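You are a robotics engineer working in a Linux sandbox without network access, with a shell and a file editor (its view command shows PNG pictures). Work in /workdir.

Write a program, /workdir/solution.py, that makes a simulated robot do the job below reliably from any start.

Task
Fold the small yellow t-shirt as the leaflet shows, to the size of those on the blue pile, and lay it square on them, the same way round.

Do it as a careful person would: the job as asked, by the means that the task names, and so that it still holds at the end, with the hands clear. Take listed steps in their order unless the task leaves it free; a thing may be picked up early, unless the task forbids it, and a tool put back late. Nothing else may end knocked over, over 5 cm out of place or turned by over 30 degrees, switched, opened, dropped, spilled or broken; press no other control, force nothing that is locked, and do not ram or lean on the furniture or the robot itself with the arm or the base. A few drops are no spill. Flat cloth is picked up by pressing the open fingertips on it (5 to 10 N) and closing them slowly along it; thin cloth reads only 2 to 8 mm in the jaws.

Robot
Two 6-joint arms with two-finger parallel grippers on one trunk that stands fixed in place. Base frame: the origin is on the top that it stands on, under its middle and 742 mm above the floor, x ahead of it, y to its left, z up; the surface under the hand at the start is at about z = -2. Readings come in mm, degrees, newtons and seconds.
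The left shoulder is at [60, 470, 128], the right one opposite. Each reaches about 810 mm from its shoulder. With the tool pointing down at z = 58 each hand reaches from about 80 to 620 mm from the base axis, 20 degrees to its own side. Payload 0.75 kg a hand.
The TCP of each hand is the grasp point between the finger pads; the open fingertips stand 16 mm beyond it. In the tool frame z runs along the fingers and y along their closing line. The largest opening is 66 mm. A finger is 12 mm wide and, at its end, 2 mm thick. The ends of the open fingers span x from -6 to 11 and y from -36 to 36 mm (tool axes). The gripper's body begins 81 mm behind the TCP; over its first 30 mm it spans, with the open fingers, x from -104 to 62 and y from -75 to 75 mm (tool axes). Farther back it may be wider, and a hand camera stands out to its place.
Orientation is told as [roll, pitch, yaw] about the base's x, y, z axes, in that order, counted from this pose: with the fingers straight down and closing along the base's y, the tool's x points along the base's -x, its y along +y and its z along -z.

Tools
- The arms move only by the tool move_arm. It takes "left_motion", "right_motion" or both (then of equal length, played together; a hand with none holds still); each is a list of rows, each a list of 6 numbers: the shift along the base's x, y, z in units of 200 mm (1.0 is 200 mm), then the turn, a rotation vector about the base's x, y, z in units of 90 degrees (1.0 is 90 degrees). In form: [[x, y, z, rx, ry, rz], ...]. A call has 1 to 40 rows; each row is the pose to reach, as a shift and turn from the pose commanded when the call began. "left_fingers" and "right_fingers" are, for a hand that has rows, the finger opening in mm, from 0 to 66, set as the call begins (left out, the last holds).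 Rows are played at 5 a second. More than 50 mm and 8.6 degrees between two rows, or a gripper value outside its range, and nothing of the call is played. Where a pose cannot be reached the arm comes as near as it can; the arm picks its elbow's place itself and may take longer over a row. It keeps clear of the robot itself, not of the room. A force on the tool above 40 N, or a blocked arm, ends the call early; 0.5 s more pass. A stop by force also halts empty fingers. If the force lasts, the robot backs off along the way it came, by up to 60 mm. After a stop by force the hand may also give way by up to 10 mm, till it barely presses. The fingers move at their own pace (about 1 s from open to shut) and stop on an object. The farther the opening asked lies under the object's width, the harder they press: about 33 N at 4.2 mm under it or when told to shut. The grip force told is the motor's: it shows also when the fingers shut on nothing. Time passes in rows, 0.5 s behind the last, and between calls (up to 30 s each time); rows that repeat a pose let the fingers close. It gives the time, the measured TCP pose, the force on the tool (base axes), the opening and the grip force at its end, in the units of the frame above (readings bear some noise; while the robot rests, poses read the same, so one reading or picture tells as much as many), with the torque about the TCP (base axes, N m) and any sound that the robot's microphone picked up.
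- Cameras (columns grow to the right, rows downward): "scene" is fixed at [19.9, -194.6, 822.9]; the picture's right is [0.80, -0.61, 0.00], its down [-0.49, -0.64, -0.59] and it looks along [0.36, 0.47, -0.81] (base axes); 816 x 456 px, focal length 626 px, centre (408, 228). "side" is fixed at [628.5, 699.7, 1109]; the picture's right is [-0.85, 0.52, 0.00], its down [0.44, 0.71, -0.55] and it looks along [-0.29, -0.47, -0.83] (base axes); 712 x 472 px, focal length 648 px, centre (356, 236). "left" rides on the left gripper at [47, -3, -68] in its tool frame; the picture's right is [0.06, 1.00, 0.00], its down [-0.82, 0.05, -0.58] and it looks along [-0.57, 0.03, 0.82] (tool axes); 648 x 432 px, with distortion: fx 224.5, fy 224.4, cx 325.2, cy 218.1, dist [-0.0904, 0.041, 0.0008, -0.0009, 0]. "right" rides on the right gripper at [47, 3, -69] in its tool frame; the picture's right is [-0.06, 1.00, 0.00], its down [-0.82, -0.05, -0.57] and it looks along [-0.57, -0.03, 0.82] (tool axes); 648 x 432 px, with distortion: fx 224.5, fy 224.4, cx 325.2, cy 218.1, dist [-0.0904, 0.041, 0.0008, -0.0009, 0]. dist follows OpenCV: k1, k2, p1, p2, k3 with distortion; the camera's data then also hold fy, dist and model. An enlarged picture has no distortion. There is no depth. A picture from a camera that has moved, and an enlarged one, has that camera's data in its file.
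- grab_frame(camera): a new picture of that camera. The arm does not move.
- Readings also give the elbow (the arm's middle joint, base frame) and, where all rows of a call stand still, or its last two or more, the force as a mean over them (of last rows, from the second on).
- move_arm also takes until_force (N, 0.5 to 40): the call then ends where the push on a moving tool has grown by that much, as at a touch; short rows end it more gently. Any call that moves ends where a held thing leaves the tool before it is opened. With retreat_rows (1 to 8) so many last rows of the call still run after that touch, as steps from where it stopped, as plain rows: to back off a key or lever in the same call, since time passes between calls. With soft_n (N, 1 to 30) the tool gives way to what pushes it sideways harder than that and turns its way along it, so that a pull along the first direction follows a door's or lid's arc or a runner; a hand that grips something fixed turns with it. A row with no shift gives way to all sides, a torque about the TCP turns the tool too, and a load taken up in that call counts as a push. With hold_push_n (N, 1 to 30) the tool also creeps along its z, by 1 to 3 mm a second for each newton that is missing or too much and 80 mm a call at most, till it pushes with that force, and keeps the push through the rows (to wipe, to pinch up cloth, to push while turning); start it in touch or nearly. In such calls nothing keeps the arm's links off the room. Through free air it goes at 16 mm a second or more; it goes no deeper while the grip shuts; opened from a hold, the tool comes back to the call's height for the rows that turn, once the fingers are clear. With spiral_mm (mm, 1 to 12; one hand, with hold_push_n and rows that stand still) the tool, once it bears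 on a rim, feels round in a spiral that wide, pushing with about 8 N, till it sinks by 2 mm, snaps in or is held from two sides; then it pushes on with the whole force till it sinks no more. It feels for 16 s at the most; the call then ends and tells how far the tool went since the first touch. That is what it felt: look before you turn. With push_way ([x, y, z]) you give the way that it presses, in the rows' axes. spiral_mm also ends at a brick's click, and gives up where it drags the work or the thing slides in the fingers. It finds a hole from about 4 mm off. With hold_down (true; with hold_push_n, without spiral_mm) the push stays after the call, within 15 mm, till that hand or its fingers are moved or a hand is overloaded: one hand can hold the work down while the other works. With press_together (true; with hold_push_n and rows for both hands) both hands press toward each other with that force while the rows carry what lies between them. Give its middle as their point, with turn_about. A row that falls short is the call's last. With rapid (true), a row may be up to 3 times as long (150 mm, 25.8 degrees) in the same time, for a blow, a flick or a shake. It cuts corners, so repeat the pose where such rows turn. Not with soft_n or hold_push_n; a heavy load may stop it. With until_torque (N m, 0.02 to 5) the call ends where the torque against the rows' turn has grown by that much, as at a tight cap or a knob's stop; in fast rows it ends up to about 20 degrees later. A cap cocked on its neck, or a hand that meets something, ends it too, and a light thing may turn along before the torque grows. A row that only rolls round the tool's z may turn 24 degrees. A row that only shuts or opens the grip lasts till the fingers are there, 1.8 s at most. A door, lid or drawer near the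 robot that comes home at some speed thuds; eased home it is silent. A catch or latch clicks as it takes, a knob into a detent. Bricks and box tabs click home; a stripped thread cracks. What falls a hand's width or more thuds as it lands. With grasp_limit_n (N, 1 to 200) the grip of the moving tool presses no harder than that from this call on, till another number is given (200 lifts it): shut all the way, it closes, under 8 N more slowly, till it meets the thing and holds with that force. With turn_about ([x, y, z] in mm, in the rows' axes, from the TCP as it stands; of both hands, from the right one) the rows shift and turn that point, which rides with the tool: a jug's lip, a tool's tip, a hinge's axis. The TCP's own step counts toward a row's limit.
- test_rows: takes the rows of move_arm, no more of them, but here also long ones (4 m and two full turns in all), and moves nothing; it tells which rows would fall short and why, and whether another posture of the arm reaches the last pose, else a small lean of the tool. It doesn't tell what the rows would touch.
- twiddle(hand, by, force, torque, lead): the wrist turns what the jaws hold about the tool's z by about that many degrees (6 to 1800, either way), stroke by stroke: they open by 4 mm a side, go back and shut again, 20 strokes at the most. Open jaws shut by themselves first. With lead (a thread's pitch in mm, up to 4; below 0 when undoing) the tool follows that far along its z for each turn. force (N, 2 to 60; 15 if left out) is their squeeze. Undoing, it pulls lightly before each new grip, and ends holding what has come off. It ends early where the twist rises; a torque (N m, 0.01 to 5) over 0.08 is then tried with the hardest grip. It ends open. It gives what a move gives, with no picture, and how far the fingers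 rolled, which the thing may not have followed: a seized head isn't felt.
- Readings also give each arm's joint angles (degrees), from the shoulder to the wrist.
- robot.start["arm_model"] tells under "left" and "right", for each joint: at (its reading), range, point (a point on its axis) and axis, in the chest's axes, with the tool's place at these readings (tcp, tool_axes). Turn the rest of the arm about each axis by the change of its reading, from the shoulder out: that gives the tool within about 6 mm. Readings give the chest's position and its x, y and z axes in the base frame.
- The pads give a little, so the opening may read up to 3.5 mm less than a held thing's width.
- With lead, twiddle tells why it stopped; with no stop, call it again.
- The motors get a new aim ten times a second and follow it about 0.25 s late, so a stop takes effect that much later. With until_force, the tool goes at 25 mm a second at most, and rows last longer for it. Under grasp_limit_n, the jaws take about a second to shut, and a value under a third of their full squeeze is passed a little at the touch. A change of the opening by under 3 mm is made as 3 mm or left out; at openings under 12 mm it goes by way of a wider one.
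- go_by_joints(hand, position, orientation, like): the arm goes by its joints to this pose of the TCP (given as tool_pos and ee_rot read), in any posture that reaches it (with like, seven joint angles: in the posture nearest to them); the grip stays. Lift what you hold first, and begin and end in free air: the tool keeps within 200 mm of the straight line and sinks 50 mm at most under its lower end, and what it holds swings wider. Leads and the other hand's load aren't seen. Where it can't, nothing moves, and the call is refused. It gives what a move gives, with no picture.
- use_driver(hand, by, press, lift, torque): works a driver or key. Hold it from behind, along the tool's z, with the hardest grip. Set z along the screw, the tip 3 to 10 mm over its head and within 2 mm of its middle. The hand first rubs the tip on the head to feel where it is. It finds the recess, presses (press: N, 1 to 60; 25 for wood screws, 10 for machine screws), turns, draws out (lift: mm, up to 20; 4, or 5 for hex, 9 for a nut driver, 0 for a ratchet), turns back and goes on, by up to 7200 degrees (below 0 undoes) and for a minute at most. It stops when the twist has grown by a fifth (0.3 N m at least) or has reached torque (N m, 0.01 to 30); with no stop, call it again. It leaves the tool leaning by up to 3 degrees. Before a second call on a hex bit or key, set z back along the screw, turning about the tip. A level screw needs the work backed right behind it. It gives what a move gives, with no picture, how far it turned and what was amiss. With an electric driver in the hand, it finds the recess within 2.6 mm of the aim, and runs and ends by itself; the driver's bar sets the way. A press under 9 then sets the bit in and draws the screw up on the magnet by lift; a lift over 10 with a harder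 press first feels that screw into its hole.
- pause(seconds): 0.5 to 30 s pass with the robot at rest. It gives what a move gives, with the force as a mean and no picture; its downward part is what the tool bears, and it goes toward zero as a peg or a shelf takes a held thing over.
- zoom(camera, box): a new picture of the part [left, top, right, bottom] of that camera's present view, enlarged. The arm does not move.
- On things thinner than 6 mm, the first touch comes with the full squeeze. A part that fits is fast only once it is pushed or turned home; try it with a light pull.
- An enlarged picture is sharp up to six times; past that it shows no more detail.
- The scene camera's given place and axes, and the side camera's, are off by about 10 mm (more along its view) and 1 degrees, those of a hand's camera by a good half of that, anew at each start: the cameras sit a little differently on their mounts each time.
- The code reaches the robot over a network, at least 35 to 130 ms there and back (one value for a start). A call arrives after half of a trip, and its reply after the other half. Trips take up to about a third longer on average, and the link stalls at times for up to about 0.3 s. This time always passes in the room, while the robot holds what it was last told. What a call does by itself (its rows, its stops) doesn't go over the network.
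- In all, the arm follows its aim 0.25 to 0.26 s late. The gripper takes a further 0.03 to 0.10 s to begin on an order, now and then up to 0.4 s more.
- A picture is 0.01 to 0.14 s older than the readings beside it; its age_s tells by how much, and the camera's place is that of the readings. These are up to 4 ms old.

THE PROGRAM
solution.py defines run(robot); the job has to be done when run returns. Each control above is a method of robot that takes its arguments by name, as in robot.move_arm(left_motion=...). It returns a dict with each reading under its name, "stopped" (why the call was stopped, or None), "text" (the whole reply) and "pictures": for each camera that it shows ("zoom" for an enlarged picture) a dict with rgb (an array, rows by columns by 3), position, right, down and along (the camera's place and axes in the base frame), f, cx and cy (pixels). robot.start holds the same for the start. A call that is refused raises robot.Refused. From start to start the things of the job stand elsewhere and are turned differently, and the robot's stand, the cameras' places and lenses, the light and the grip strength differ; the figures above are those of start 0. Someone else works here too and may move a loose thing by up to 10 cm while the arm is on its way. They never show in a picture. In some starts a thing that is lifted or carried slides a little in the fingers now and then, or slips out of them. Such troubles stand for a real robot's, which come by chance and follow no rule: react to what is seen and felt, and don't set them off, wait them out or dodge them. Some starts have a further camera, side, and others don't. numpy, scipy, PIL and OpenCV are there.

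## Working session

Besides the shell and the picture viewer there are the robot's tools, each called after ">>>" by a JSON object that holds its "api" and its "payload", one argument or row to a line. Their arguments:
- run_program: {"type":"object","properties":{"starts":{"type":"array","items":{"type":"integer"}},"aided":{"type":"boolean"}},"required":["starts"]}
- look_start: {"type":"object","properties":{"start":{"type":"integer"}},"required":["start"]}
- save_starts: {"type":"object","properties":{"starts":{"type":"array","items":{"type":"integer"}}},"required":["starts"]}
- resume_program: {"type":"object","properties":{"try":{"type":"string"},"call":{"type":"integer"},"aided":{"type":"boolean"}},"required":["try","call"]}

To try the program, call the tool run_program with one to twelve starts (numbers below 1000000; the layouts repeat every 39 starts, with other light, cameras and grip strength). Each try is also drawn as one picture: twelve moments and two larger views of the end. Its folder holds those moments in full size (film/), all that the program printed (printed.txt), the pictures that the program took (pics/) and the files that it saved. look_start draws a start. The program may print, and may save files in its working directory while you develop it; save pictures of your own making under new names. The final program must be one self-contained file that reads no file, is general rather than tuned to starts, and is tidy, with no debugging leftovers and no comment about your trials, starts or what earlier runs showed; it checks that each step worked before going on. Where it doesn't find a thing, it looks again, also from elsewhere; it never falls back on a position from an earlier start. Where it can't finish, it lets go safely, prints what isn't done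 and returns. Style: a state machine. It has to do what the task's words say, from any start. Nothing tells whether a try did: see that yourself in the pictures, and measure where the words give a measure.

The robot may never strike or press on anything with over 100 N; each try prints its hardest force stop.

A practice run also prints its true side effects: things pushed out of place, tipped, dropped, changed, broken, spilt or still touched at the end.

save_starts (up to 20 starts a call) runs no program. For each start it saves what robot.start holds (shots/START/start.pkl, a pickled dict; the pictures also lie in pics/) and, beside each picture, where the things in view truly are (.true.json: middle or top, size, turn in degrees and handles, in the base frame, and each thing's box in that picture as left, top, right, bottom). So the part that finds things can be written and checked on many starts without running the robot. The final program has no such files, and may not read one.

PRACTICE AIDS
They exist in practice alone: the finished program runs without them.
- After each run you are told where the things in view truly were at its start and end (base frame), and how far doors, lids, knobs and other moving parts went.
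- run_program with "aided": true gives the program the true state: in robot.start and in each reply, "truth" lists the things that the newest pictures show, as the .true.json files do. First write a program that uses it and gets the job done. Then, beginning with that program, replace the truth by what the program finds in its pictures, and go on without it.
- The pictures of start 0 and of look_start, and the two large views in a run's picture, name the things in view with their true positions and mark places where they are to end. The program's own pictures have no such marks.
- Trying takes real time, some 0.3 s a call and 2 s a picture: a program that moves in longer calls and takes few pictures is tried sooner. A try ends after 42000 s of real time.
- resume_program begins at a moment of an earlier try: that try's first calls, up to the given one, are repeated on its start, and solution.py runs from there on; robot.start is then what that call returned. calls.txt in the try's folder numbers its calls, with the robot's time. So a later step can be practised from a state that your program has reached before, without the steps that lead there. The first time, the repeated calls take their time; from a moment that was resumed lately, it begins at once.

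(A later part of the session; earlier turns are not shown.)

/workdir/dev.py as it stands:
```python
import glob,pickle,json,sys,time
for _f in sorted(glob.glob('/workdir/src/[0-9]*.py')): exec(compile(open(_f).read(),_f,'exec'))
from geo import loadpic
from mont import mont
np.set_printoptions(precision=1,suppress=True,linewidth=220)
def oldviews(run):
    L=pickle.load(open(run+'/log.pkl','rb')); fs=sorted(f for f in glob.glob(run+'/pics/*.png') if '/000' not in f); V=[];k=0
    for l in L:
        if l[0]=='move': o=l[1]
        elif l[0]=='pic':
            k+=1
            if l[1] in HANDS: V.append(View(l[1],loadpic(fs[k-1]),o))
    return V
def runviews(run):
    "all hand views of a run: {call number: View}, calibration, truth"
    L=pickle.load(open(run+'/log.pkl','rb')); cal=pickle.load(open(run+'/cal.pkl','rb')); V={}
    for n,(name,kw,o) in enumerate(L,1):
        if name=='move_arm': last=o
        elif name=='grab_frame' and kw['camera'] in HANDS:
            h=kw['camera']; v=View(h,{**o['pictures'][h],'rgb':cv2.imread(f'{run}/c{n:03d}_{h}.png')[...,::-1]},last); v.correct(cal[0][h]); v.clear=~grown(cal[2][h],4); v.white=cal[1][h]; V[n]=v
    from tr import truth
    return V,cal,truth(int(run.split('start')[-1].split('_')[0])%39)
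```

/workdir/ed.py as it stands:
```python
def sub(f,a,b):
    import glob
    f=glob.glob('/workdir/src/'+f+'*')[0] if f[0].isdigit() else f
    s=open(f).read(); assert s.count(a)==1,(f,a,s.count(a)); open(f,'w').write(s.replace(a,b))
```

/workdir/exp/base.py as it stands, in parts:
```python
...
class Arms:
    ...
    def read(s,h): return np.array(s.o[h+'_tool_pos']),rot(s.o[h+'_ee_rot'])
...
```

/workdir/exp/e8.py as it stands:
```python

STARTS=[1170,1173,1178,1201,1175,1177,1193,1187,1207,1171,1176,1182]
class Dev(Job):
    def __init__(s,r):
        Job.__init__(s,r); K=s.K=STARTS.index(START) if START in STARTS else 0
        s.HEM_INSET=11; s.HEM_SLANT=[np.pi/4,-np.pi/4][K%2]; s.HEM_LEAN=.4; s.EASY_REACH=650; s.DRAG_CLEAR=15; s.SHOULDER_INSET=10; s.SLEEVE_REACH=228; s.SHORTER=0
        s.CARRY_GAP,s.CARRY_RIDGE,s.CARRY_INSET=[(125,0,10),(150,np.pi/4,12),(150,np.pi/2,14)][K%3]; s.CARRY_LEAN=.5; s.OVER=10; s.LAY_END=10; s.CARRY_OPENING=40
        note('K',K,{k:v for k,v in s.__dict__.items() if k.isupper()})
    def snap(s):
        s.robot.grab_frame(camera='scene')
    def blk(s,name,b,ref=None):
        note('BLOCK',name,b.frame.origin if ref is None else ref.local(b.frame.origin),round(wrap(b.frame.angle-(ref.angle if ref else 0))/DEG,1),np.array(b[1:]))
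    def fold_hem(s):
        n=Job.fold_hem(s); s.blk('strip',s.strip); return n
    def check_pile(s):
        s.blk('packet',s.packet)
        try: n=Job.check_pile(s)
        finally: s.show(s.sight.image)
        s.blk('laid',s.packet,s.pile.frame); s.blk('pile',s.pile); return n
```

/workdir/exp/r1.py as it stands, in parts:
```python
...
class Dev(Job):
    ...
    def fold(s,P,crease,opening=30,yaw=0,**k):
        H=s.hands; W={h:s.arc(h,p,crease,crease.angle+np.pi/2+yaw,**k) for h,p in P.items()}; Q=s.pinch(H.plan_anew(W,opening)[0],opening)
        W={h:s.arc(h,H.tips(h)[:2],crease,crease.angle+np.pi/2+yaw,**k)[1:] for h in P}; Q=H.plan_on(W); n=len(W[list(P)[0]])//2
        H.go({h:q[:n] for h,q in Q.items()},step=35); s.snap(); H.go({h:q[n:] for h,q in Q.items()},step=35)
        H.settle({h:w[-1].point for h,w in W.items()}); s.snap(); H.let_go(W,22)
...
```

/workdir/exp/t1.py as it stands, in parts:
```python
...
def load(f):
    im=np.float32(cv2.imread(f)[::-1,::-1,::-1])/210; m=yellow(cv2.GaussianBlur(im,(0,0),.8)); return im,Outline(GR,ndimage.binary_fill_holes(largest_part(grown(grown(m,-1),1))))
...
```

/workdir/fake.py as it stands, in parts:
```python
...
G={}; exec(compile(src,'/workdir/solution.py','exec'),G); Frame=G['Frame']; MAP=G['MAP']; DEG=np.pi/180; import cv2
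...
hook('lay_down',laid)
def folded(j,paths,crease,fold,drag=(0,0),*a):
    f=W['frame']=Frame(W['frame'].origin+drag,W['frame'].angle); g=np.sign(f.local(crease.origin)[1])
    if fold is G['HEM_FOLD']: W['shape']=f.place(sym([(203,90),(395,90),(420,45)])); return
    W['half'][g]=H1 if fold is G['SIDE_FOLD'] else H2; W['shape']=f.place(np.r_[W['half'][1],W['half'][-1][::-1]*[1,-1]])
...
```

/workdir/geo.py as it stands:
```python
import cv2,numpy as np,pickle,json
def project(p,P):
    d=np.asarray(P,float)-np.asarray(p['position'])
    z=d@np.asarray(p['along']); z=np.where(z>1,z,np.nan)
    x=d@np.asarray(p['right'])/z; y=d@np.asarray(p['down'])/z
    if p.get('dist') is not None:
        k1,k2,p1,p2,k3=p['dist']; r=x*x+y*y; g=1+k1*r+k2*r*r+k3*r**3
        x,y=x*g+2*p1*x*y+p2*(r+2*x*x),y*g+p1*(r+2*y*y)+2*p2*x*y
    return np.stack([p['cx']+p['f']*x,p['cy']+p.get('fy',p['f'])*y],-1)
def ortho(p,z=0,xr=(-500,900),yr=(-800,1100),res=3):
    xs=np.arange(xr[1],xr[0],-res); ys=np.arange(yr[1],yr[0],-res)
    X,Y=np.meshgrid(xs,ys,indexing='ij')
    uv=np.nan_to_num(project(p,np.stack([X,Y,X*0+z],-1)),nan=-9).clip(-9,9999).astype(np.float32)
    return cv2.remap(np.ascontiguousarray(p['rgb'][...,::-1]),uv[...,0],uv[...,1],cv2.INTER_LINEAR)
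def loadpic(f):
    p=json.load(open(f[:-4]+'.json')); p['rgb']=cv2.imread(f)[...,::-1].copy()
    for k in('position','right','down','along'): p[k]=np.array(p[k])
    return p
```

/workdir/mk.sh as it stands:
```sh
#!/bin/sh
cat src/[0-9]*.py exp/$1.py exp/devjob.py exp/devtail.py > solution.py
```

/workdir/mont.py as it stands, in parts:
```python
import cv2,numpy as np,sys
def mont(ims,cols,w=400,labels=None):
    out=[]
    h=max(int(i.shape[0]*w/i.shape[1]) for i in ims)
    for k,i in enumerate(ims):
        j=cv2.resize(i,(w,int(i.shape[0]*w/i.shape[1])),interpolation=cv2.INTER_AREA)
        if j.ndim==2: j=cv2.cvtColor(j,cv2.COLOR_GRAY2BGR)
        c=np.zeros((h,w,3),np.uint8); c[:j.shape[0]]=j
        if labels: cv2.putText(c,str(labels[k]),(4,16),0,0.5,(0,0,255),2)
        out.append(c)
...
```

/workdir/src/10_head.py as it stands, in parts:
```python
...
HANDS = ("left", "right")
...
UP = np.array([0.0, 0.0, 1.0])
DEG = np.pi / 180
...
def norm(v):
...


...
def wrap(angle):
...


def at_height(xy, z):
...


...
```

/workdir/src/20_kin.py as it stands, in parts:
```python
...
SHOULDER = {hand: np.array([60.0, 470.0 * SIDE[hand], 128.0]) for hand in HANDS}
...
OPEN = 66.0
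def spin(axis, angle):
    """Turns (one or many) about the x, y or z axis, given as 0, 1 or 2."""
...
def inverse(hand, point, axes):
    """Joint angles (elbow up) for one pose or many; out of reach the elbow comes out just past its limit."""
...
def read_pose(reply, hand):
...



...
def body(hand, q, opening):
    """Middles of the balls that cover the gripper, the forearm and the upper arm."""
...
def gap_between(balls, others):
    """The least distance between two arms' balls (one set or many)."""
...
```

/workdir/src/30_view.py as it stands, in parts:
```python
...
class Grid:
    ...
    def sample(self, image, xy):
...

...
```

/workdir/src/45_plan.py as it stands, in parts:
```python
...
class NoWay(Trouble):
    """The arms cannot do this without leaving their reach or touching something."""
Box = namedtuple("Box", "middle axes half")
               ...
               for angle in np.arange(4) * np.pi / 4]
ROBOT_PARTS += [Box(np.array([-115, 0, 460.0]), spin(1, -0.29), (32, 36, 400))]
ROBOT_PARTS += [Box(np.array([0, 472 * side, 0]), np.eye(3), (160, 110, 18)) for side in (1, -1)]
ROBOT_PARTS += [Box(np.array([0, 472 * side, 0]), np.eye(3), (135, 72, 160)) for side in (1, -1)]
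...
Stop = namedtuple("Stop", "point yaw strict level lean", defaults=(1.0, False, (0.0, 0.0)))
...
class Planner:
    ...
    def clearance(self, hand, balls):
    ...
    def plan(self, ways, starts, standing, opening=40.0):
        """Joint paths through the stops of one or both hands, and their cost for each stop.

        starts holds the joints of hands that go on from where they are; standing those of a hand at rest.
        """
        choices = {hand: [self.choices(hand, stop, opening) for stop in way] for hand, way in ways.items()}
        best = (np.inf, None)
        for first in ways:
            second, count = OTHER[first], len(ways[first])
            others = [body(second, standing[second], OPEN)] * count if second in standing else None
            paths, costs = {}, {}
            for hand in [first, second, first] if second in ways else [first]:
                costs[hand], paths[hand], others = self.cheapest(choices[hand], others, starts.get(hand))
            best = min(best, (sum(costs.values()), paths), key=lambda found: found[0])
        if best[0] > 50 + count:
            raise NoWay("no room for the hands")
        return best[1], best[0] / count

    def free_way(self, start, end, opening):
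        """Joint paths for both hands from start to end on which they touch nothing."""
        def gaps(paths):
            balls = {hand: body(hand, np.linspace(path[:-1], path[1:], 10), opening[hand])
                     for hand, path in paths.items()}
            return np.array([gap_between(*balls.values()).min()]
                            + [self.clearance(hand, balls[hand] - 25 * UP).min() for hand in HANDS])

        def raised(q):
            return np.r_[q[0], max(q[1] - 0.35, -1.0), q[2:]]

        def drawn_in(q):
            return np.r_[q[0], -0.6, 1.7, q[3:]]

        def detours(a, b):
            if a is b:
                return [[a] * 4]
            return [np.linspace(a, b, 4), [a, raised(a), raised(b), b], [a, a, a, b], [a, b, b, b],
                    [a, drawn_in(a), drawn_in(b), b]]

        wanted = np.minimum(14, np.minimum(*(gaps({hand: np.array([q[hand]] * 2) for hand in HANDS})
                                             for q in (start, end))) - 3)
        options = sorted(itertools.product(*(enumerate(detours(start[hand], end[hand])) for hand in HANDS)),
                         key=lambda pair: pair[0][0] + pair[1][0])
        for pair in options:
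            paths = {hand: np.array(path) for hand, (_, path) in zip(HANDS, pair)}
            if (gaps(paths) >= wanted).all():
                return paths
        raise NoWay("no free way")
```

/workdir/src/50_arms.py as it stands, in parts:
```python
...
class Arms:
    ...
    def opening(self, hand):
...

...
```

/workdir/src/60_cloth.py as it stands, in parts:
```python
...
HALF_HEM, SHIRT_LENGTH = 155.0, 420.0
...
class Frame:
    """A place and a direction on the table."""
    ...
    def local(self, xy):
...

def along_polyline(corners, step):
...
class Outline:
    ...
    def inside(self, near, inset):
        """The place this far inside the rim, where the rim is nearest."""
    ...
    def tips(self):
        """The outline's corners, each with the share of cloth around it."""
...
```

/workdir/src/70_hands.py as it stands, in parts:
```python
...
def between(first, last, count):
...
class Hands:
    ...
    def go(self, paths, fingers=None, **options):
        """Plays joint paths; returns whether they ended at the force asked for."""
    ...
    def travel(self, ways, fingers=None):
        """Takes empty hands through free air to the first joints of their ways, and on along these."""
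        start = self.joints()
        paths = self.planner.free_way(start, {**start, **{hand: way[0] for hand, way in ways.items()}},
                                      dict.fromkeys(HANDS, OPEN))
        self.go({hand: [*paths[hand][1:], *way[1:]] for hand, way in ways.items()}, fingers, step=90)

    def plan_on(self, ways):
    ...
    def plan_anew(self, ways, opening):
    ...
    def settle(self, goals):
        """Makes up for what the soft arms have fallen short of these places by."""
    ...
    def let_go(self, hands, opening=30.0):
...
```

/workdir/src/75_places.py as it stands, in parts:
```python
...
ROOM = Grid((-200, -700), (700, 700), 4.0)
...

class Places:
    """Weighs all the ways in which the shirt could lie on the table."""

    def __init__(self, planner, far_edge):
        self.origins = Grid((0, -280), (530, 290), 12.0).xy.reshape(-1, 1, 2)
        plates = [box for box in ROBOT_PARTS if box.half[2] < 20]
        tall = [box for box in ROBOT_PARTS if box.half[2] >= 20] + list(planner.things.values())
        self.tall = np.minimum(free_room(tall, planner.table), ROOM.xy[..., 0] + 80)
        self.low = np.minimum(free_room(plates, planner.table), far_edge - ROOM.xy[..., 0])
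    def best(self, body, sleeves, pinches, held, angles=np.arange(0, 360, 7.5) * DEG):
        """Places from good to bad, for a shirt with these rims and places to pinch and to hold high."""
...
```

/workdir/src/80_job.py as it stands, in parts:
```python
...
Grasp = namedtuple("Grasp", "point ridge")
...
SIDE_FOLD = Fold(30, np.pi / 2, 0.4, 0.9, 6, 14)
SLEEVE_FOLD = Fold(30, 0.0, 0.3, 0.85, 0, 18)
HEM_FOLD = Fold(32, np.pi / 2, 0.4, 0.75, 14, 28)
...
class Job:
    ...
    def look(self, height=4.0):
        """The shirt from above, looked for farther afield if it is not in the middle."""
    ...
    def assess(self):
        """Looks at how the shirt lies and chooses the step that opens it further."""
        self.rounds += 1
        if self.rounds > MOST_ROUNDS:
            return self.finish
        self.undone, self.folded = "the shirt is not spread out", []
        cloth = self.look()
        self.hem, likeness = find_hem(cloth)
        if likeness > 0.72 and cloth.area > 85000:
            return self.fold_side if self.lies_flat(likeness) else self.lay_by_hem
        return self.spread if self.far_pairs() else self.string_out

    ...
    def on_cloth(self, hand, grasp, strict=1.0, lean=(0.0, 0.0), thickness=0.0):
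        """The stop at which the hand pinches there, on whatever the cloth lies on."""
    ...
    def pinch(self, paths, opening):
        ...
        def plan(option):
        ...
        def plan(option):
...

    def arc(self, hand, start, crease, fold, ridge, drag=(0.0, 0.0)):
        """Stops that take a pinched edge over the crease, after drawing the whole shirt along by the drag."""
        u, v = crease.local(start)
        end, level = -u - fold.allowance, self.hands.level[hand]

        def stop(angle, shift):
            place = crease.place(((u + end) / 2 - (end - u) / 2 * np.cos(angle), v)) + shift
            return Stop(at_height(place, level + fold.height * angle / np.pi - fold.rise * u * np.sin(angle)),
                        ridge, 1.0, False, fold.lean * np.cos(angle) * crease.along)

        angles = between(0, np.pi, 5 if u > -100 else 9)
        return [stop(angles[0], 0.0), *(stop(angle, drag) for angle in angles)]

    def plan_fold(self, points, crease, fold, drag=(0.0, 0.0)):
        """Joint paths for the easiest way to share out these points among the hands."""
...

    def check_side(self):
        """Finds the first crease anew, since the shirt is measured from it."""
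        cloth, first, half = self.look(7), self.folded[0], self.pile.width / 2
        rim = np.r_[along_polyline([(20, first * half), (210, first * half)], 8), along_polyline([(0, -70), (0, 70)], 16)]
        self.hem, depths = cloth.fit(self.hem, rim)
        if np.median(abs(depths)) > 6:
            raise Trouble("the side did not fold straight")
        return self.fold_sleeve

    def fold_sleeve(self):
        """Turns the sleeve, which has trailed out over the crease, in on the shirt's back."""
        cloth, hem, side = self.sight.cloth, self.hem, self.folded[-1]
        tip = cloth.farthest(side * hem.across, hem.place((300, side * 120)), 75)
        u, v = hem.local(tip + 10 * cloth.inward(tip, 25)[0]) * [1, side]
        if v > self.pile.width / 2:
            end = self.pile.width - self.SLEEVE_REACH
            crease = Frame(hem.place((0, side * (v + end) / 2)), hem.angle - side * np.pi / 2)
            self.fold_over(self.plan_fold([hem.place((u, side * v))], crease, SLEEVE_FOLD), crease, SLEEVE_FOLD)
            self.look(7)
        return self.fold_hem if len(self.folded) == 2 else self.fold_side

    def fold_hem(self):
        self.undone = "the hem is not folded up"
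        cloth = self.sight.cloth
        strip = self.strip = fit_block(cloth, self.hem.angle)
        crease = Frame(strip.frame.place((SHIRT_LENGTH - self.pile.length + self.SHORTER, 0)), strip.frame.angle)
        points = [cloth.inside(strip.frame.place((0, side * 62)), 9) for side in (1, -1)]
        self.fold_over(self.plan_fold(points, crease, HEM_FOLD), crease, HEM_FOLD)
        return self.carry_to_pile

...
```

```bash
cd /workdir && for s in 1170 1173 1178 1201 1175; do echo == $s; grep -E "^(places|ROUND|TROUBLE|BLOCK)" /tmp/f_start$s/notes.txt | head -9 | cut -c1-420; done; cat exp/t5.py exp/t6.py
```

```text
== 1170
places {'rope': (array([180., 152.]), 68, np.float64(0.7)), 'spread': (array([468., 236.]), 172, np.float64(0.1)), 'turning': (array([264., 284.]), 270, np.float64(3.1)), 'flat': (array([360., 272.]), 200, np.float64(5.6))} level {'left': np.float64(-0.8529190860538733), 'right': np.float64(-0.3105071111598079)} pile [ 252.2 -130.6] -2 [220.  178.3   1.9   2.5  34. ] leaflet (array([486.6,  89.2]), -9)
ROUND 1 area 31601 like 0.0 len None print False -> string_out
ROUND 2 area 29992 like 0.0 len None print False -> spread
ROUND 3 area 103950 like 0.99 len [306.1 243.6] print False -> lay_by_hem
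ROUND 4 area 139419 like 0.99 len [420.9 248.2] print False -> fold_side
TROUBLE fold_side the hands cannot make the fold where the shirt lies ['  File "/workdir/solution.py", line 1544, in fold_side', '                   ~~~~~~~~~~~~~~^^^^^^^^^^^^^^^^^^^^^^^^^^^^^^^^^^^^^^^^^^^^^^^^^', '    raise NoWay("the hands cannot make the fold where the shirt lies")']
ROUND 5 area 107088 like 0.0 len [348.5 252.6] print False -> spread
ROUND 6 area 103950 like 0.99 len [306.1 243.6] print False -> lay_by_hem
ROUND 7 area 139419 like 0.99 len [420.9 248.2] print False -> fold_side
== 1173
places {'rope': (array([180., 164.]), 68, np.float64(0.9)), 'spread': (array([120., 272.]), 322, np.float64(0.3)), 'turning': (array([252., 284.]), 270, np.float64(5.5)), 'flat': (array([372., 260.]), 200, np.float64(3.7))} level {'left': np.float64(-0.9722664894566151), 'right': np.float64(-0.3120915709455687)} pile [ 318.  -132.1] 14 [219.3 177.7   2.9   2.   34. ] leaflet (array([460.2, 224.9]), -7)
places {'rope': (array([276., 140.]), 128, np.float64(0.7)), 'spread': (array([192., 260.]), 345, np.float64(0.2)), 'turning': (array([252., 284.]), 270, np.float64(5.1)), 'flat': (array([384., 260.]), 200, np.float64(2.7))} level {'left': np.float64(-0.9722664894566151), 'right': np.float64(-0.3120915709455687)} pile [ 318.  -132.1] 14 [219.3 177.7   2.9   2.   34. ] leaflet (array([520. , 224.9]), 0)
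ROUND 1 area 31970 like 0.0 len None print False -> string_out
ROUND 2 area 29812 like 0.0 len None print False -> spread
ROUND 3 area 104220 like 0.99 len [307.3 241.9] print False -> lay_by_hem
ROUND 4 area 139338 like 1.0 len [422.4 248.9] print False -> fold_side
TROUBLE fold_side the hands cannot make the fold where the shirt lies ['  File "/workdir/solution.py", line 1544, in fold_side', '                   ~~~~~~~~~~~~~~^^^^^^^^^^^^^^^^^^^^^^^^^^^^^^^^^^^^^^^^^^^^^^^^^', '    raise NoWay("the hands cannot make the fold where the shirt lies")']
ROUND 5 area 106911 like 0.5 len [429.1 225.2] print False -> spread
ROUND 6 area 104220 like 0.99 len [307.3 241.9] print False -> lay_by_hem
== 1178
places {'rope': (array([264., 140.]), 105, np.float64(0.8)), 'spread': (array([468., 212.]), 172, np.float64(0.1)), 'turning': (array([264.,   8.]), 90, np.float64(6.2)), 'flat': (array([384., 260.]), 200, np.float64(4.3))} level {'left': np.float64(-1.1475168763251418), 'right': np.float64(-1.074072377350916)} pile [ 280.8 -119.5] 16 [220.  177.9   2.4   1.8  34. ] leaflet (array([522.9, 205.5]), -7)
ROUND 1 area 31889 like 0.0 len None print False -> string_out
ROUND 2 area 29871 like 0.0 len None print False -> spread
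ROUND 3 area 104328 like 0.99 len [309.8 244. ] print False -> lay_by_hem
ROUND 4 area 139223 like 0.99 len [421.7 247.7] print False -> fold_side
TROUBLE fold_side the hands cannot make the fold where the shirt lies ['  File "/workdir/solution.py", line 1544, in fold_side', '                   ~~~~~~~~~~~~~~^^^^^^^^^^^^^^^^^^^^^^^^^^^^^^^^^^^^^^^^^^^^^^^^^', '    raise NoWay("the hands cannot make the fold where the shirt lies")']
ROUND 5 area 106875 like 0.5 len [428.5 222.8] print False -> spread
ROUND 6 area 104328 like 0.99 len [309.8 244. ] print False -> lay_by_hem
ROUND 7 area 139223 like 0.99 len [421.7 247.7] print False -> fold_side
== 1201
places {'rope': (array([228., 128.]), 52, np.float64(0.4)), 'spread': (array([420., 128.]), 165, np.float64(0.1)), 'turning': (array([252., 272.]), 270, np.float64(2.5)), 'flat': (array([384., 260.]), 200, np.float64(3.6))} level {'left': np.float64(-2.5931658892399696), 'right': np.float64(-2.0724487449538174)} pile [ 172.1 -150.7] -6 [219.3 178.2   2.6   2.3  34. ] leaflet (array([479.3, 109.3]), -7)
ROUND 1 area 32139 like 0.0 len None print False -> string_out
ROUND 2 area 29763 like 0.0 len None print False -> spread
ROUND 3 area 103938 like 0.99 len [308.6 243.2] print False -> lay_by_hem
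ROUND 4 area 139124 like 0.99 len [423.3 250. ] print False -> fold_side
TROUBLE fold_side the hands cannot make the fold where the shirt lies ['  File "/workdir/solution.py", line 1544, in fold_side', '                   ~~~~~~~~~~~~~~^^^^^^^^^^^^^^^^^^^^^^^^^^^^^^^^^^^^^^^^^^^^^^^^^', '    raise NoWay("the hands cannot make the fold where the shirt lies")']
ROUND 5 area 106897 like 0.54 len [430.5 222.5] print False -> spread
ROUND 6 area 103938 like 0.99 len [308.6 243.2] print False -> lay_by_hem
ROUND 7 area 139124 like 0.99 len [423.3 250. ] print False -> fold_side
== 1175
places {'rope': (array([228., -16.]), 188, np.float64(0.0)), 'spread': (array([ 96., 284.]), 322, np.float64(0.7)), 'turning': (array([ 204., -100.]), 90, np.float64(3.8)), 'flat': (array([324., 284.]), 205, np.float64(9.2))} level {'left': np.float64(-2.9650711095897577), 'right': np.float64(-2.5616879176947123)} pile [  -5.  -201.9] -12 [219.8 178.1   1.7   2.2  34. ] leaflet (array([401.8, 156.7]), -13)
places {'rope': (array([252.,  -4.]), 0, np.float64(0.0)), 'spread': (array([168.,  -4.]), 0, np.float64(0.0)), 'turning': (array([ 240., -100.]), 90, np.float64(1.1)), 'flat': (array([468., 104.]), 190, np.float64(0.2))} level {'left': np.float64(-2.9650711095897577), 'right': np.float64(-2.5616879176947123)} pile [  -5.  -201.9] -12 [219.8 178.1   1.7   2.2  34. ] leaflet (array([520. , 156.7]), 0)
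ROUND 1 area 31684 like 0.0 len None print False -> string_out
ROUND 2 area 30534 like 0.0 len None print False -> spread
ROUND 3 area 104874 like 0.99 len [308.8 245. ] print False -> lay_by_hem
ROUND 4 area 140618 like 0.99 len [423.9 250. ] print False -> fold_side
BLOCK strip [467.4 103.7] -170.0 [420.6 177.9   3.1   3. ]
BLOCK packet [266.1  68.2] -170.0 [214.3 172.4   6.9   4.2]
TROUBLE check_pile the arms can do it in none of the ways ['  File "/workdir/solution.py", line 1660, in check_pile', '           ~~~~~~~~~~~~~~^^^', '    views = [self.view_of_pile()]', '  File "/workdir/solution.py", line 1213, in view_of_pile', '  File "/workdir/solution.py", line 1102, in first_possible']
exec(open('exp/t6.py').read().split("if __name__")[0])
for s in range(39):
    pile,leaf=scene(s)
    if pile is None: continue
    P=Planner(); P.things['pile']=pile_box(pile,0,40); far=600 if leaf else 435; cf=pile.frame.along[0]<0; mv=''
    P.things['leaflet']=leaflet_box(leaf,0) if leaf else Box(np.array([-300,0,120]),np.eye(3),(200,400,150)); R=Places(P,far)
    if leaf:
        P.things['leaflet']=leaflet_box(Frame((520,leaf.origin[1]),0),0); R2=Places(P,far)
        if R.for_flat(cf)[0].cost-R2.for_flat(cf)[0].cost>.8: R=R2; mv='M'
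    f=lambda p:f'{int(p.frame.origin[0])},{int(p.frame.origin[1])}@{round(p.frame.angle/DEG)}:{p.cost:.1f}'
    print(s,mv,*[f(x[0]) for x in(R.for_flat(cf),R.for_spread(),R.for_turning())])
exec(open('dev.py').read())
from tr import truth
def scene(s):
    th=truth(s); p=[t for t in th if 'blue' in t['name']]; l=[t for t in th if t['name']=='leaflet']
    if not p: return None,None
    p=max(p,key=lambda t:t['centre'][2]); a=wrap(p['yaw']*DEG+np.pi/2); pile=Block(Frame(np.array(p['centre'][:2])-109*heading(a),a),218,178,0,0); leaf=None
    if l and l[0]['centre'][0]>0: a=l[0]['yaw']*DEG+np.pi/2; leaf=Frame(np.array(l[0]['centre'][:2])-94*heading(a),a)
    return pile,leaf
if __name__=='__main__':
  for s in range(39):
    pile,leaf=scene(s)
    if pile is None: print(s,None); continue
    P=Planner(); P.things['pile']=pile_box(pile,0,40); pf=pile.frame; out=[]
    for ue,dr,dep,gp in((14,-1,200,140),(175,1,175,150)):
        a1=leftward(pf.across*np.sign(pf.across[1])); down=[(ue-dr*(dep+10),40+dep+30),*np.linspace((ue-dr*(dep+10),40+dep),(ue-dr*20,70),6),(ue,53)]; best=99
        for y in(0,np.pi/2):
            try: best=min(best,P.plan(by_hand([abreast(pf.place((u,0)),a1,gp,z,dict(left=y,right=y),.5) for u,z in down]),{},{},15)[1])
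            except NoWay: pass
        out.append(round(float(best),1))
    print(s,np.int_(pf.place((109,0))),round(pf.angle/DEG),'leaf',leaf and (*np.int_(leaf.origin).tolist(),round(leaf.angle/DEG)),out)
```

```bash
cd /workdir && cat dev.py; cat src/20_kin.py | sed -n 1,88p; cat > /tmp/a.py <<'EOF'
exec(open('dev.py').read())
import pickle
L=pickle.load(open('/tmp/f_start1175/log.pkl','rb'))
ls=[l for l in open('/tmp/f_start1175/notes.txt')]; i=[k for k,l in enumerate(ls) if l.startswith('TROUBLE')][0]; print(''.join(ls[i-9:i]))
n=int([l for l in ls[:i] if l.startswith('#')][-1].split()[0][1:])
for k in (n-4,n-1):
  o=L[k][2]
  for h in HANDS: print(h,np.degrees(inverse(h,*read_pose(o,h))).round(),read_pose(o,h)[0],read_pose(o,h)[1][:,2].round(2))
EOF
python3 /tmp/a.py
```

```text
import glob,pickle,json,sys,time
for _f in sorted(glob.glob('/workdir/src/[0-9]*.py')): exec(compile(open(_f).read(),_f,'exec'))
from geo import loadpic
from mont import mont
np.set_printoptions(precision=1,suppress=True,linewidth=220)
def oldviews(run):
    L=pickle.load(open(run+'/log.pkl','rb')); fs=sorted(f for f in glob.glob(run+'/pics/*.png') if '/000' not in f); V=[];k=0
    for l in L:
        if l[0]=='move': o=l[1]
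        elif l[0]=='pic':
            k+=1
            if l[1] in HANDS: V.append(View(l[1],loadpic(fs[k-1]),o))
    return V
def runviews(run):
    "all hand views of a run: {call number: View}, calibration, truth"
    L=pickle.load(open(run+'/log.pkl','rb')); cal=pickle.load(open(run+'/cal.pkl','rb')); V={}
    for n,(name,kw,o) in enumerate(L,1):
        if name=='move_arm': last=o
        elif name=='grab_frame' and kw['camera'] in HANDS:
            h=kw['camera']; v=View(h,{**o['pictures'][h],'rgb':cv2.imread(f'{run}/c{n:03d}_{h}.png')[...,::-1]},last); v.correct(cal[0][h]); v.clear=~grown(cal[2][h],4); v.white=cal[1][h]; V[n]=v
    from tr import truth
    return V,cal,truth(int(run.split('start')[-1].split('_')[0])%39)

# ---------------------------------------------------------------- the arms' geometry

SHOULDER = {hand: np.array([60.0, 470.0 * SIDE[hand], 128.0]) for hand in HANDS}
UPPER_ARM, FOREARM, WRIST_TO_TIP, TCP_TO_TIP = 305.9, 300.0, 216.0, 16.0
JOINT_LOW = np.array([-170, -88, 25, -165, 8, -168]) * DEG
JOINT_HIGH = np.array([170, 79, 162, 165, 123, 168]) * DEG
FINGERS_DOWN = np.diag([-1.0, 1.0, -1.0])
OPEN = 66.0


def spin(axis, angle):
    """Turns (one or many) about the x, y or z axis, given as 0, 1 or 2."""
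    one, two = (axis + 1) % 3, (axis + 2) % 3
    matrix = np.zeros(np.shape(angle) + (3, 3))
    matrix[..., axis, axis] = 1
    matrix[..., one, one] = matrix[..., two, two] = np.cos(angle)
    matrix[..., two, one], matrix[..., one, two] = np.sin(angle), -np.sin(angle)
    return matrix


def tool_axes(yaw, lean=0.0, toward=0.0):
    """Fingers down at this yaw, then leaned so that they point toward that bearing."""
    return spin(2, toward) @ spin(1, -lean) @ spin(2, yaw - toward) @ FINGERS_DOWN


def links(hand, q):
    """Elbow, wrist and tool axes for the joints q: swivel, shoulder, elbow, roll, pitch, roll."""
    q = np.moveaxis(q, -1, 0)
    upper = spin(2, q[0]) @ spin(1, q[1])
    fore = upper @ spin(1, q[2])
    elbow = SHOULDER[hand] + UPPER_ARM * upper[..., 2]
    return elbow, elbow + FOREARM * fore[..., 2], fore @ spin(2, q[3]) @ spin(1, q[4]) @ spin(2, q[5])


def forward(hand, q):
    _, wrist, axes = links(hand, q)
    return wrist + WRIST_TO_TIP * axes[..., 2], axes


def inverse(hand, point, axes):
    """Joint angles (elbow up) for one pose or many; out of reach the elbow comes out just past its limit."""
    w = point - WRIST_TO_TIP * axes[..., 2] - SHOULDER[hand]
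    swivel = np.arctan2(w[..., 1], w[..., 0])
    bend = (norm(w) ** 2 - UPPER_ARM ** 2 - FOREARM ** 2) / (2 * UPPER_ARM * FOREARM)
    elbow = np.arccos(np.clip(bend, -1, np.cos(JOINT_LOW[2] - 0.06)))
    shoulder = (np.arctan2(norm(w[..., :2]), w[..., 2])
                - np.arctan2(FOREARM * np.sin(elbow), UPPER_ARM + FOREARM * np.cos(elbow)))
    m = spin(1, -shoulder - elbow) @ spin(2, -swivel) @ axes
    return np.stack([swivel, shoulder, elbow, np.arctan2(m[..., 1, 2], m[..., 0, 2]),
                     np.arccos(np.clip(m[..., 2, 2], -1, 1)),
                     np.arctan2(m[..., 2, 1], -m[..., 2, 0])], -1)


def azimuth(hand, point):
    return bearing(np.asarray(point)[:2] - SHOULDER[hand][:2])


def read_pose(reply, hand):
    axes = Rotation.from_euler("xyz", reply[hand + "_ee_rot"], degrees=True).as_matrix() @ FINGERS_DOWN
    return np.array(reply[hand + "_tool_pos"]) + TCP_TO_TIP * axes[:, 2], axes



# Balls that cover the gripper: x, y, z from the fingertips' middle, share of the opening in y, radius.
GRIPPER = np.array([[2, 3, -10, 0.5, 9], [2, -3, -10, -0.5, 9], [0, 7, -42, 0.5, 16],
                    [0, -7, -42, -0.5, 16], [0, 10, -80, 0.5, 24], [0, -10, -80, -0.5, 24],
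                    [0, 52, -110, 0, 30], [0, -52, -110, 0, 30], [47, 0, -92, 0, 22],
                    [-82, 10, -125, 0, 33], [-82, -10, -125, 0, 33], [-40, 0, -150, 0, 26],
                    [0, 0, -150, 0, 42], [0, 0, -216, 0, 42]])
ALONG_LINK = np.array([0.0, 0.2, 0.4, 0.6, 0.8])[:, None]
RADII = np.r_[GRIPPER[:, 4], [40] * 9]


def body(hand, q, opening):
    """Middles of the balls that cover the gripper, the forearm and the upper arm."""
    elbow, wrist, axes = links(hand, q)
    elbow, wrist = elbow[..., None, :], wrist[..., None, :]
    local = GRIPPER[:, :3] + np.outer(GRIPPER[:, 3], [0, opening, 0]) + WRIST_TO_TIP * UP
    return np.concatenate([wrist + local @ np.swapaxes(axes, -1, -2), elbow + ALONG_LINK * (wrist - elbow),
                           elbow + ALONG_LINK[1:] * (SHOULDER[hand] - elbow)], -2)


def gap_between(balls, others):
    """The least distance between two arms' balls (one set or many)."""
    squares = ((balls ** 2).sum(-1)[..., None] + (others ** 2).sum(-1)[..., None, :]
               - 2 * balls @ np.swapaxes(others, -1, -2))
    return (np.sqrt(np.maximum(squares, 0)) - RADII[:, None] - RADII).min((-2, -1))
#129 174.8s/93 rows 4 l:[241 140  -4] F[ 0  0 12] w40.0/0 r:[267  -8  -5] F[ 0  0 12] w40.0/0 
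#130 178.6s/93 rows 1 l:[241 140  -4] F[ 0  0 12] w3/0 r:[267  -8  -5] F[ 0  0 12] w3/0 
#131 183.0s/93 rows 19 l:[ 120 -152  273] F[0 0 0] w3/0 r:[  89 -299  273] F[0 0 0] w3/0 
#132 pic scene
#133 189.0s/93 rows 27 l:[ -87 -108   52] F[0 0 0] w3/0 r:[-119 -254   52] F[0 0 0] w3/0 
#134 pic scene
#135 189.8s/93 rows 1 l:[ -87 -108   52] F[0 0 0] w34.0/0 r:[-119 -254   52] F[0 0 0] w34.0/0 
#136 191.0s/93 rows 3 l:[ -88 -100  103] F[0 0 0] w34.0/0 r:[-119 -254  118] F[0 0 0] w34.0/0 
BLOCK packet [266.1  68.2] -170.0 [214.3 172.4   6.9   4.2]

left [-121.   70.   30.   54.   87. -101.] [ -87.1 -107.7   52. ] [ 0.7 -0.4 -0.6]
right [130.   5. 118.  -0.  57.   7.] [-118.5 -254.3   52. ] [ 0. -0. -1.]
left [-122.   68.   25.   54.   94.  -93.] [ -88.3 -100.3  102.9] [ 0.7 -0.3 -0.6]
right [130.  -1. 110.  -0.  71.   7.] [-118.5 -254.3  118. ] [ 0. -0. -1.]
```

```bash
cd /workdir && python3 - <<'EOF'
from ed import sub
sub('45','''ROBOT_PARTS += [Box(np.array([-115, 0, 460.0]), spin(1, -0.29), (32, 36, 400))]
''','''ROBOT_PARTS += [Box(np.array([-307, 0, 403.0]), spin(1, -0.29), (232, 36, 400))]
''')
sub('45','''        if best[0] > 50 + count:
            raise NoWay("no room for the hands")
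        return best[1], best[0] / count
''','''        if best[0] > 50 + count or count > 1 and self.gaps(
                {**{hand: np.array([q] * count) for hand, q in standing.items()}, **best[1]}, opening, 0).min() < -9:
            raise NoWay("no room for the hands")
        return best[1], best[0] / count

    def gaps(self, paths, opening, sag):
        """The least gaps along the paths: between the arms, and between each arm and the room."""
        balls = {hand: body(hand, np.linspace(path[:-1], path[1:], 10), opening) for hand, path in paths.items()}
        return np.array([gap_between(*balls.values()).min()]
                        + [self.clearance(hand, balls[hand] - sag * UP).min() for hand in HANDS])
''')
sub('45','''    def free_way(self, start, end, opening):
        """Joint paths for both hands from start to end on which they touch nothing."""
        def gaps(paths):
            balls = {hand: body(hand, np.linspace(path[:-1], path[1:], 10), opening[hand])
                     for hand, path in paths.items()}
            return np.array([gap_between(*balls.values()).min()]
                            + [self.clearance(hand, balls[hand] - 25 * UP).min() for hand in HANDS])

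''','''    def free_way(self, start, end):
        """Joint paths for both hands from start to end on which they touch nothing."""
        def gaps(paths):
            return self.gaps(paths, OPEN, 25)

''')
sub('45','''                    [a, drawn_in(a), drawn_in(b), b]]''','''                    [a, drawn_in(a), drawn_in(b), b], [a, swung_ahead(a), swung_ahead(b), b]]''')
sub('45','''        def detours(a, b):''','''        def swung_ahead(q):
            return raised(np.r_[0.6 * q[0], q[1:]])

        def detours(a, b):''')
sub('70','''        paths = self.planner.free_way(start, {**start, **{hand: way[0] for hand, way in ways.items()}},
                                      dict.fromkeys(HANDS, OPEN))''','''        paths = self.planner.free_way(start, {**start, **{hand: way[0] for hand, way in ways.items()}})''')
s=open('src/80_job.py').read()
a=s.index('    def arc(self'); b=s.index('    def check_side(self')
s=s[:a]+'''    def arc(self, hand, start, crease, fold, ridge):
        """Stops that take a pinched edge over the crease."""
        u, v = crease.local(start)
        end, level = -u - fold.allowance, self.hands.level[hand]
        return [Stop(at_height(crease.place(((u + end) / 2 - (end - u) / 2 * np.cos(angle), v)),
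                               level + fold.height * angle / np.pi - fold.rise * u * np.sin(angle)),
                     ridge, 1.0, False, fold.lean * np.cos(angle) * crease.along)
                for angle in between(0, np.pi, 5 if u > -100 else 9)]

    def share_out(self, points, way, opening):
        """Joint paths for the easiest way to share out these points among the hands."""
        plans = []
        for hands in itertools.permutations(HANDS, len(points)):
            try:
                plans.append(self.hands.plan_anew({hand: way(hand, point) for hand, point in zip(hands, points)}, opening))
            except NoWay:
                continue
        if not plans:
            raise NoWay("the hands cannot get at the shirt where it lies")
        return min(plans, key=lambda plan: plan[1])[0]

    def fold_over(self, points, crease, fold):
        hands, ridge = self.hands, crease.angle + fold.ridge
        paths = self.share_out(points, lambda hand, point: [
            self.on_cloth(hand, Grasp(point, ridge), 1.0, fold.lean * crease.along),
            *self.arc(hand, point, crease, fold, ridge)], fold.opening)
        self.pinch(paths, fold.opening)
        ways = {hand: self.arc(hand, hands.tips(hand), crease, fold, hands.ridge(hand)) for hand in paths}
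        hands.go(hands.plan_on(ways), step=35)
        hands.settle({hand: way[-1].point for hand, way in ways.items()})
        hands.let_go(paths, 22)

    def fold_side(self):
        """Folds one side in by its two ends, beginning with the side next to the pile."""
        self.undone = "the sides are not folded in"
        cloth, hem = self.sight.cloth, self.hem
        side = -self.folded[0] if self.folded else np.sign(hem.local(self.pile.frame.origin)[1])
        shoulder = cloth.rim[abs(hem.local(cloth.rim) - [360, side * 147]).dot([0.1, 1]).argmin()]
        self.fold_over([cloth.inside(hem.place((28, side * HALF_HEM)), 8), shoulder - self.SHOULDER_INSET * hem.along],
                       Frame(hem.place((0, side * self.pile.width / 2)), hem.angle - side * np.pi / 2), SIDE_FOLD)
        self.folded.append(side)
        return self.check_side

    def draw_nearer(self):
        """Draws the shirt along by its first crease, so that both hands reach the other side."""
        hem, side = self.hem, self.folded[0]
        goal = self.room.nearer(hem, side)

        def way(hand, point):
            down = self.on_cloth(hand, Grasp(point, hem.angle))
            return [down, *(Stop(at_height(place, down.point[2] + 14), goal.angle)
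                            for place in np.linspace(point, goal.place(hem.local(point)), 4))]

        paths = self.share_out(hem.place([(45, side * 83), (335, side * 83)]), way, 24)
        self.hands.go(self.pinch(paths, 24), step=20)
        self.hands.let_go(paths, 22)
        self.hem, self.drawn = goal, True
        return self.check_side

'''+s[b:]
s=s.replace('''            self.fold_over(self.plan_fold([hem.place((u, side * v))], crease, SLEEVE_FOLD), crease, SLEEVE_FOLD)
            self.look(7)
        return self.fold_hem if len(self.folded) == 2 else self.fold_side
''','''            self.fold_over([hem.place((u, side * v))], crease, SLEEVE_FOLD)
            self.look(7)
        if len(self.folded) == 2:
            return self.fold_hem
        return self.draw_nearer if far_reach(hem, side) > self.EASY_REACH and not self.drawn else self.fold_side
''')
s=s.replace('self.fold_over(self.plan_fold(points, crease, HEM_FOLD), crease, HEM_FOLD)','self.fold_over(points, crease, HEM_FOLD)')
s=s.replace('''self.undone, self.folded = "the shirt is not spread out", []''','''self.undone, self.folded, self.drawn = "the shirt is not spread out", [], False''')
open('src/80_job.py','w').write(s)
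sub('75','''class Places:''','''def far_reach(hem, side):
    """How far the hand on this side of the shirt has to reach for the nearer end of the other side."""
    hand = "left" if side * hem.across[1] > 0 else "right"
    return norm(hem.place([(30, -side * 147), (350, -side * 147)]) - SHOULDER[hand][:2]).min()


class Places:''')
open('src/75_places.py','a').write('''
    def nearer(self, hem, side):
        """Where to draw a shirt that has this side folded in."""
        rim = along_polyline([(0, -100), (0, 92), (390, 92), (SHIRT_LENGTH, 45), (SHIRT_LENGTH, -45), (360, -150)], 15)

        def cost(frame):
            way = np.linspace(hem.place(rim * [1, side]), frame.place(rim * [1, side]), 4)
            room = ROOM.sample(self.tall, way).min(1)
            return ((max(0, far_reach(frame, side) - 620) / 40) ** 2 + (max(0, min(20, room[0]) - room.min()) / 8) ** 2
                    + norm(way[-1] - way[0]).max() / 300 + (wrap(frame.angle - hem.angle) / 0.4) ** 2)

        middle = np.array([200, 0])
        return min((Frame(Frame(hem.place(middle + [slant * far, side * far]), hem.angle + twist).place(-middle),
                          hem.angle + twist) for far in range(30, 190, 8) for slant in np.linspace(-0.6, 0.6, 7)
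                    for twist in np.linspace(-1, 1, 7) * far / 450), key=cost)
''')
sub('/workdir/fake.py',"def folded(j,paths,crease,fold,drag=(0,0),*a):\n    f=W['frame']=Frame(W['frame'].origin+drag,W['frame'].angle);","def drawn(j):\n    W['shape']=j.hem.place(W['frame'].local(W['shape'])); W['frame']=j.hem; print('drawn',j.hem.origin,j.hem.angle/DEG,G['far_reach'](j.hem,j.folded[0]))\nhook('draw_nearer',drawn)\ndef folded(j,paths,crease,fold):\n    f=W['frame'];")
EOF
cat > fk.sh <<'EOF'
#!/bin/bash
# dry runs, two at a time
printf '%s\n' "$@" | xargs -P2 -I{} sh -c 'OMP_NUM_THREADS=1 timeout 100 python3 fake.py {} 2>&1 | uniq | cut -c1-200 | tail -n 4 | sed "s/^/{}: /"'
EOF
chmod +x fk.sh; sed -i 's/s.EASY_REACH=650/s.EASY_REACH=690/' exp/e8.py; ./mk.sh e8; time ./fk.sh 1170 1173 1178 1201 1175 1177 1193 1187 1207 1171
```

```text
1170: fold_hem: the hands cannot get at the shirt where it lies
1170: drawn [433.4 228.3] -152.28039467986486 665.6931046876067
1170: fold_hem: the hands cannot get at the shirt where it lies
1170: 1170 0 time 431
1173: fold_hem: the hands cannot get at the shirt where it lies
1173: drawn [450.6 229.4] -147.90154290458818 638.1676082280267
1173: fold_hem: the hands cannot get at the shirt where it lies
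1173: 1173 3 time 465
1178: fold_hem: the hands cannot get at the shirt where it lies
1178: drawn [444.8 231.2] -149.27835325844237 648.8262819475639
1178: fold_hem: the hands cannot get at the shirt where it lies
1178: 1178 8 time 431
1201: fold_hem: the hands cannot get at the shirt where it lies
1201: drawn [435.8 214.5] -152.77792676065442 655.0729825984939
1201: fold_hem: the hands cannot get at the shirt where it lies
1201: 1201 31 time 430
1177: drawn [462.6 168.4] -157.5540918174178 641.0135932592307
1177: 1177 7 time 225
1175: carry_to_pile: no room for the hands
1175: 1175 5 time 454
1193: 1193 23 time 212
1187: 1187 17 time 178
1207: drawn [60.1 -5.4] -0.09662267784885926 623.1426468111213
1207: 1207 37 time 192
1171: carry_to_pile: no room for the hands
1171: 1171 1 time 438
real	2m14.755s
user	3m51.904s
sys	0m12.700s
```

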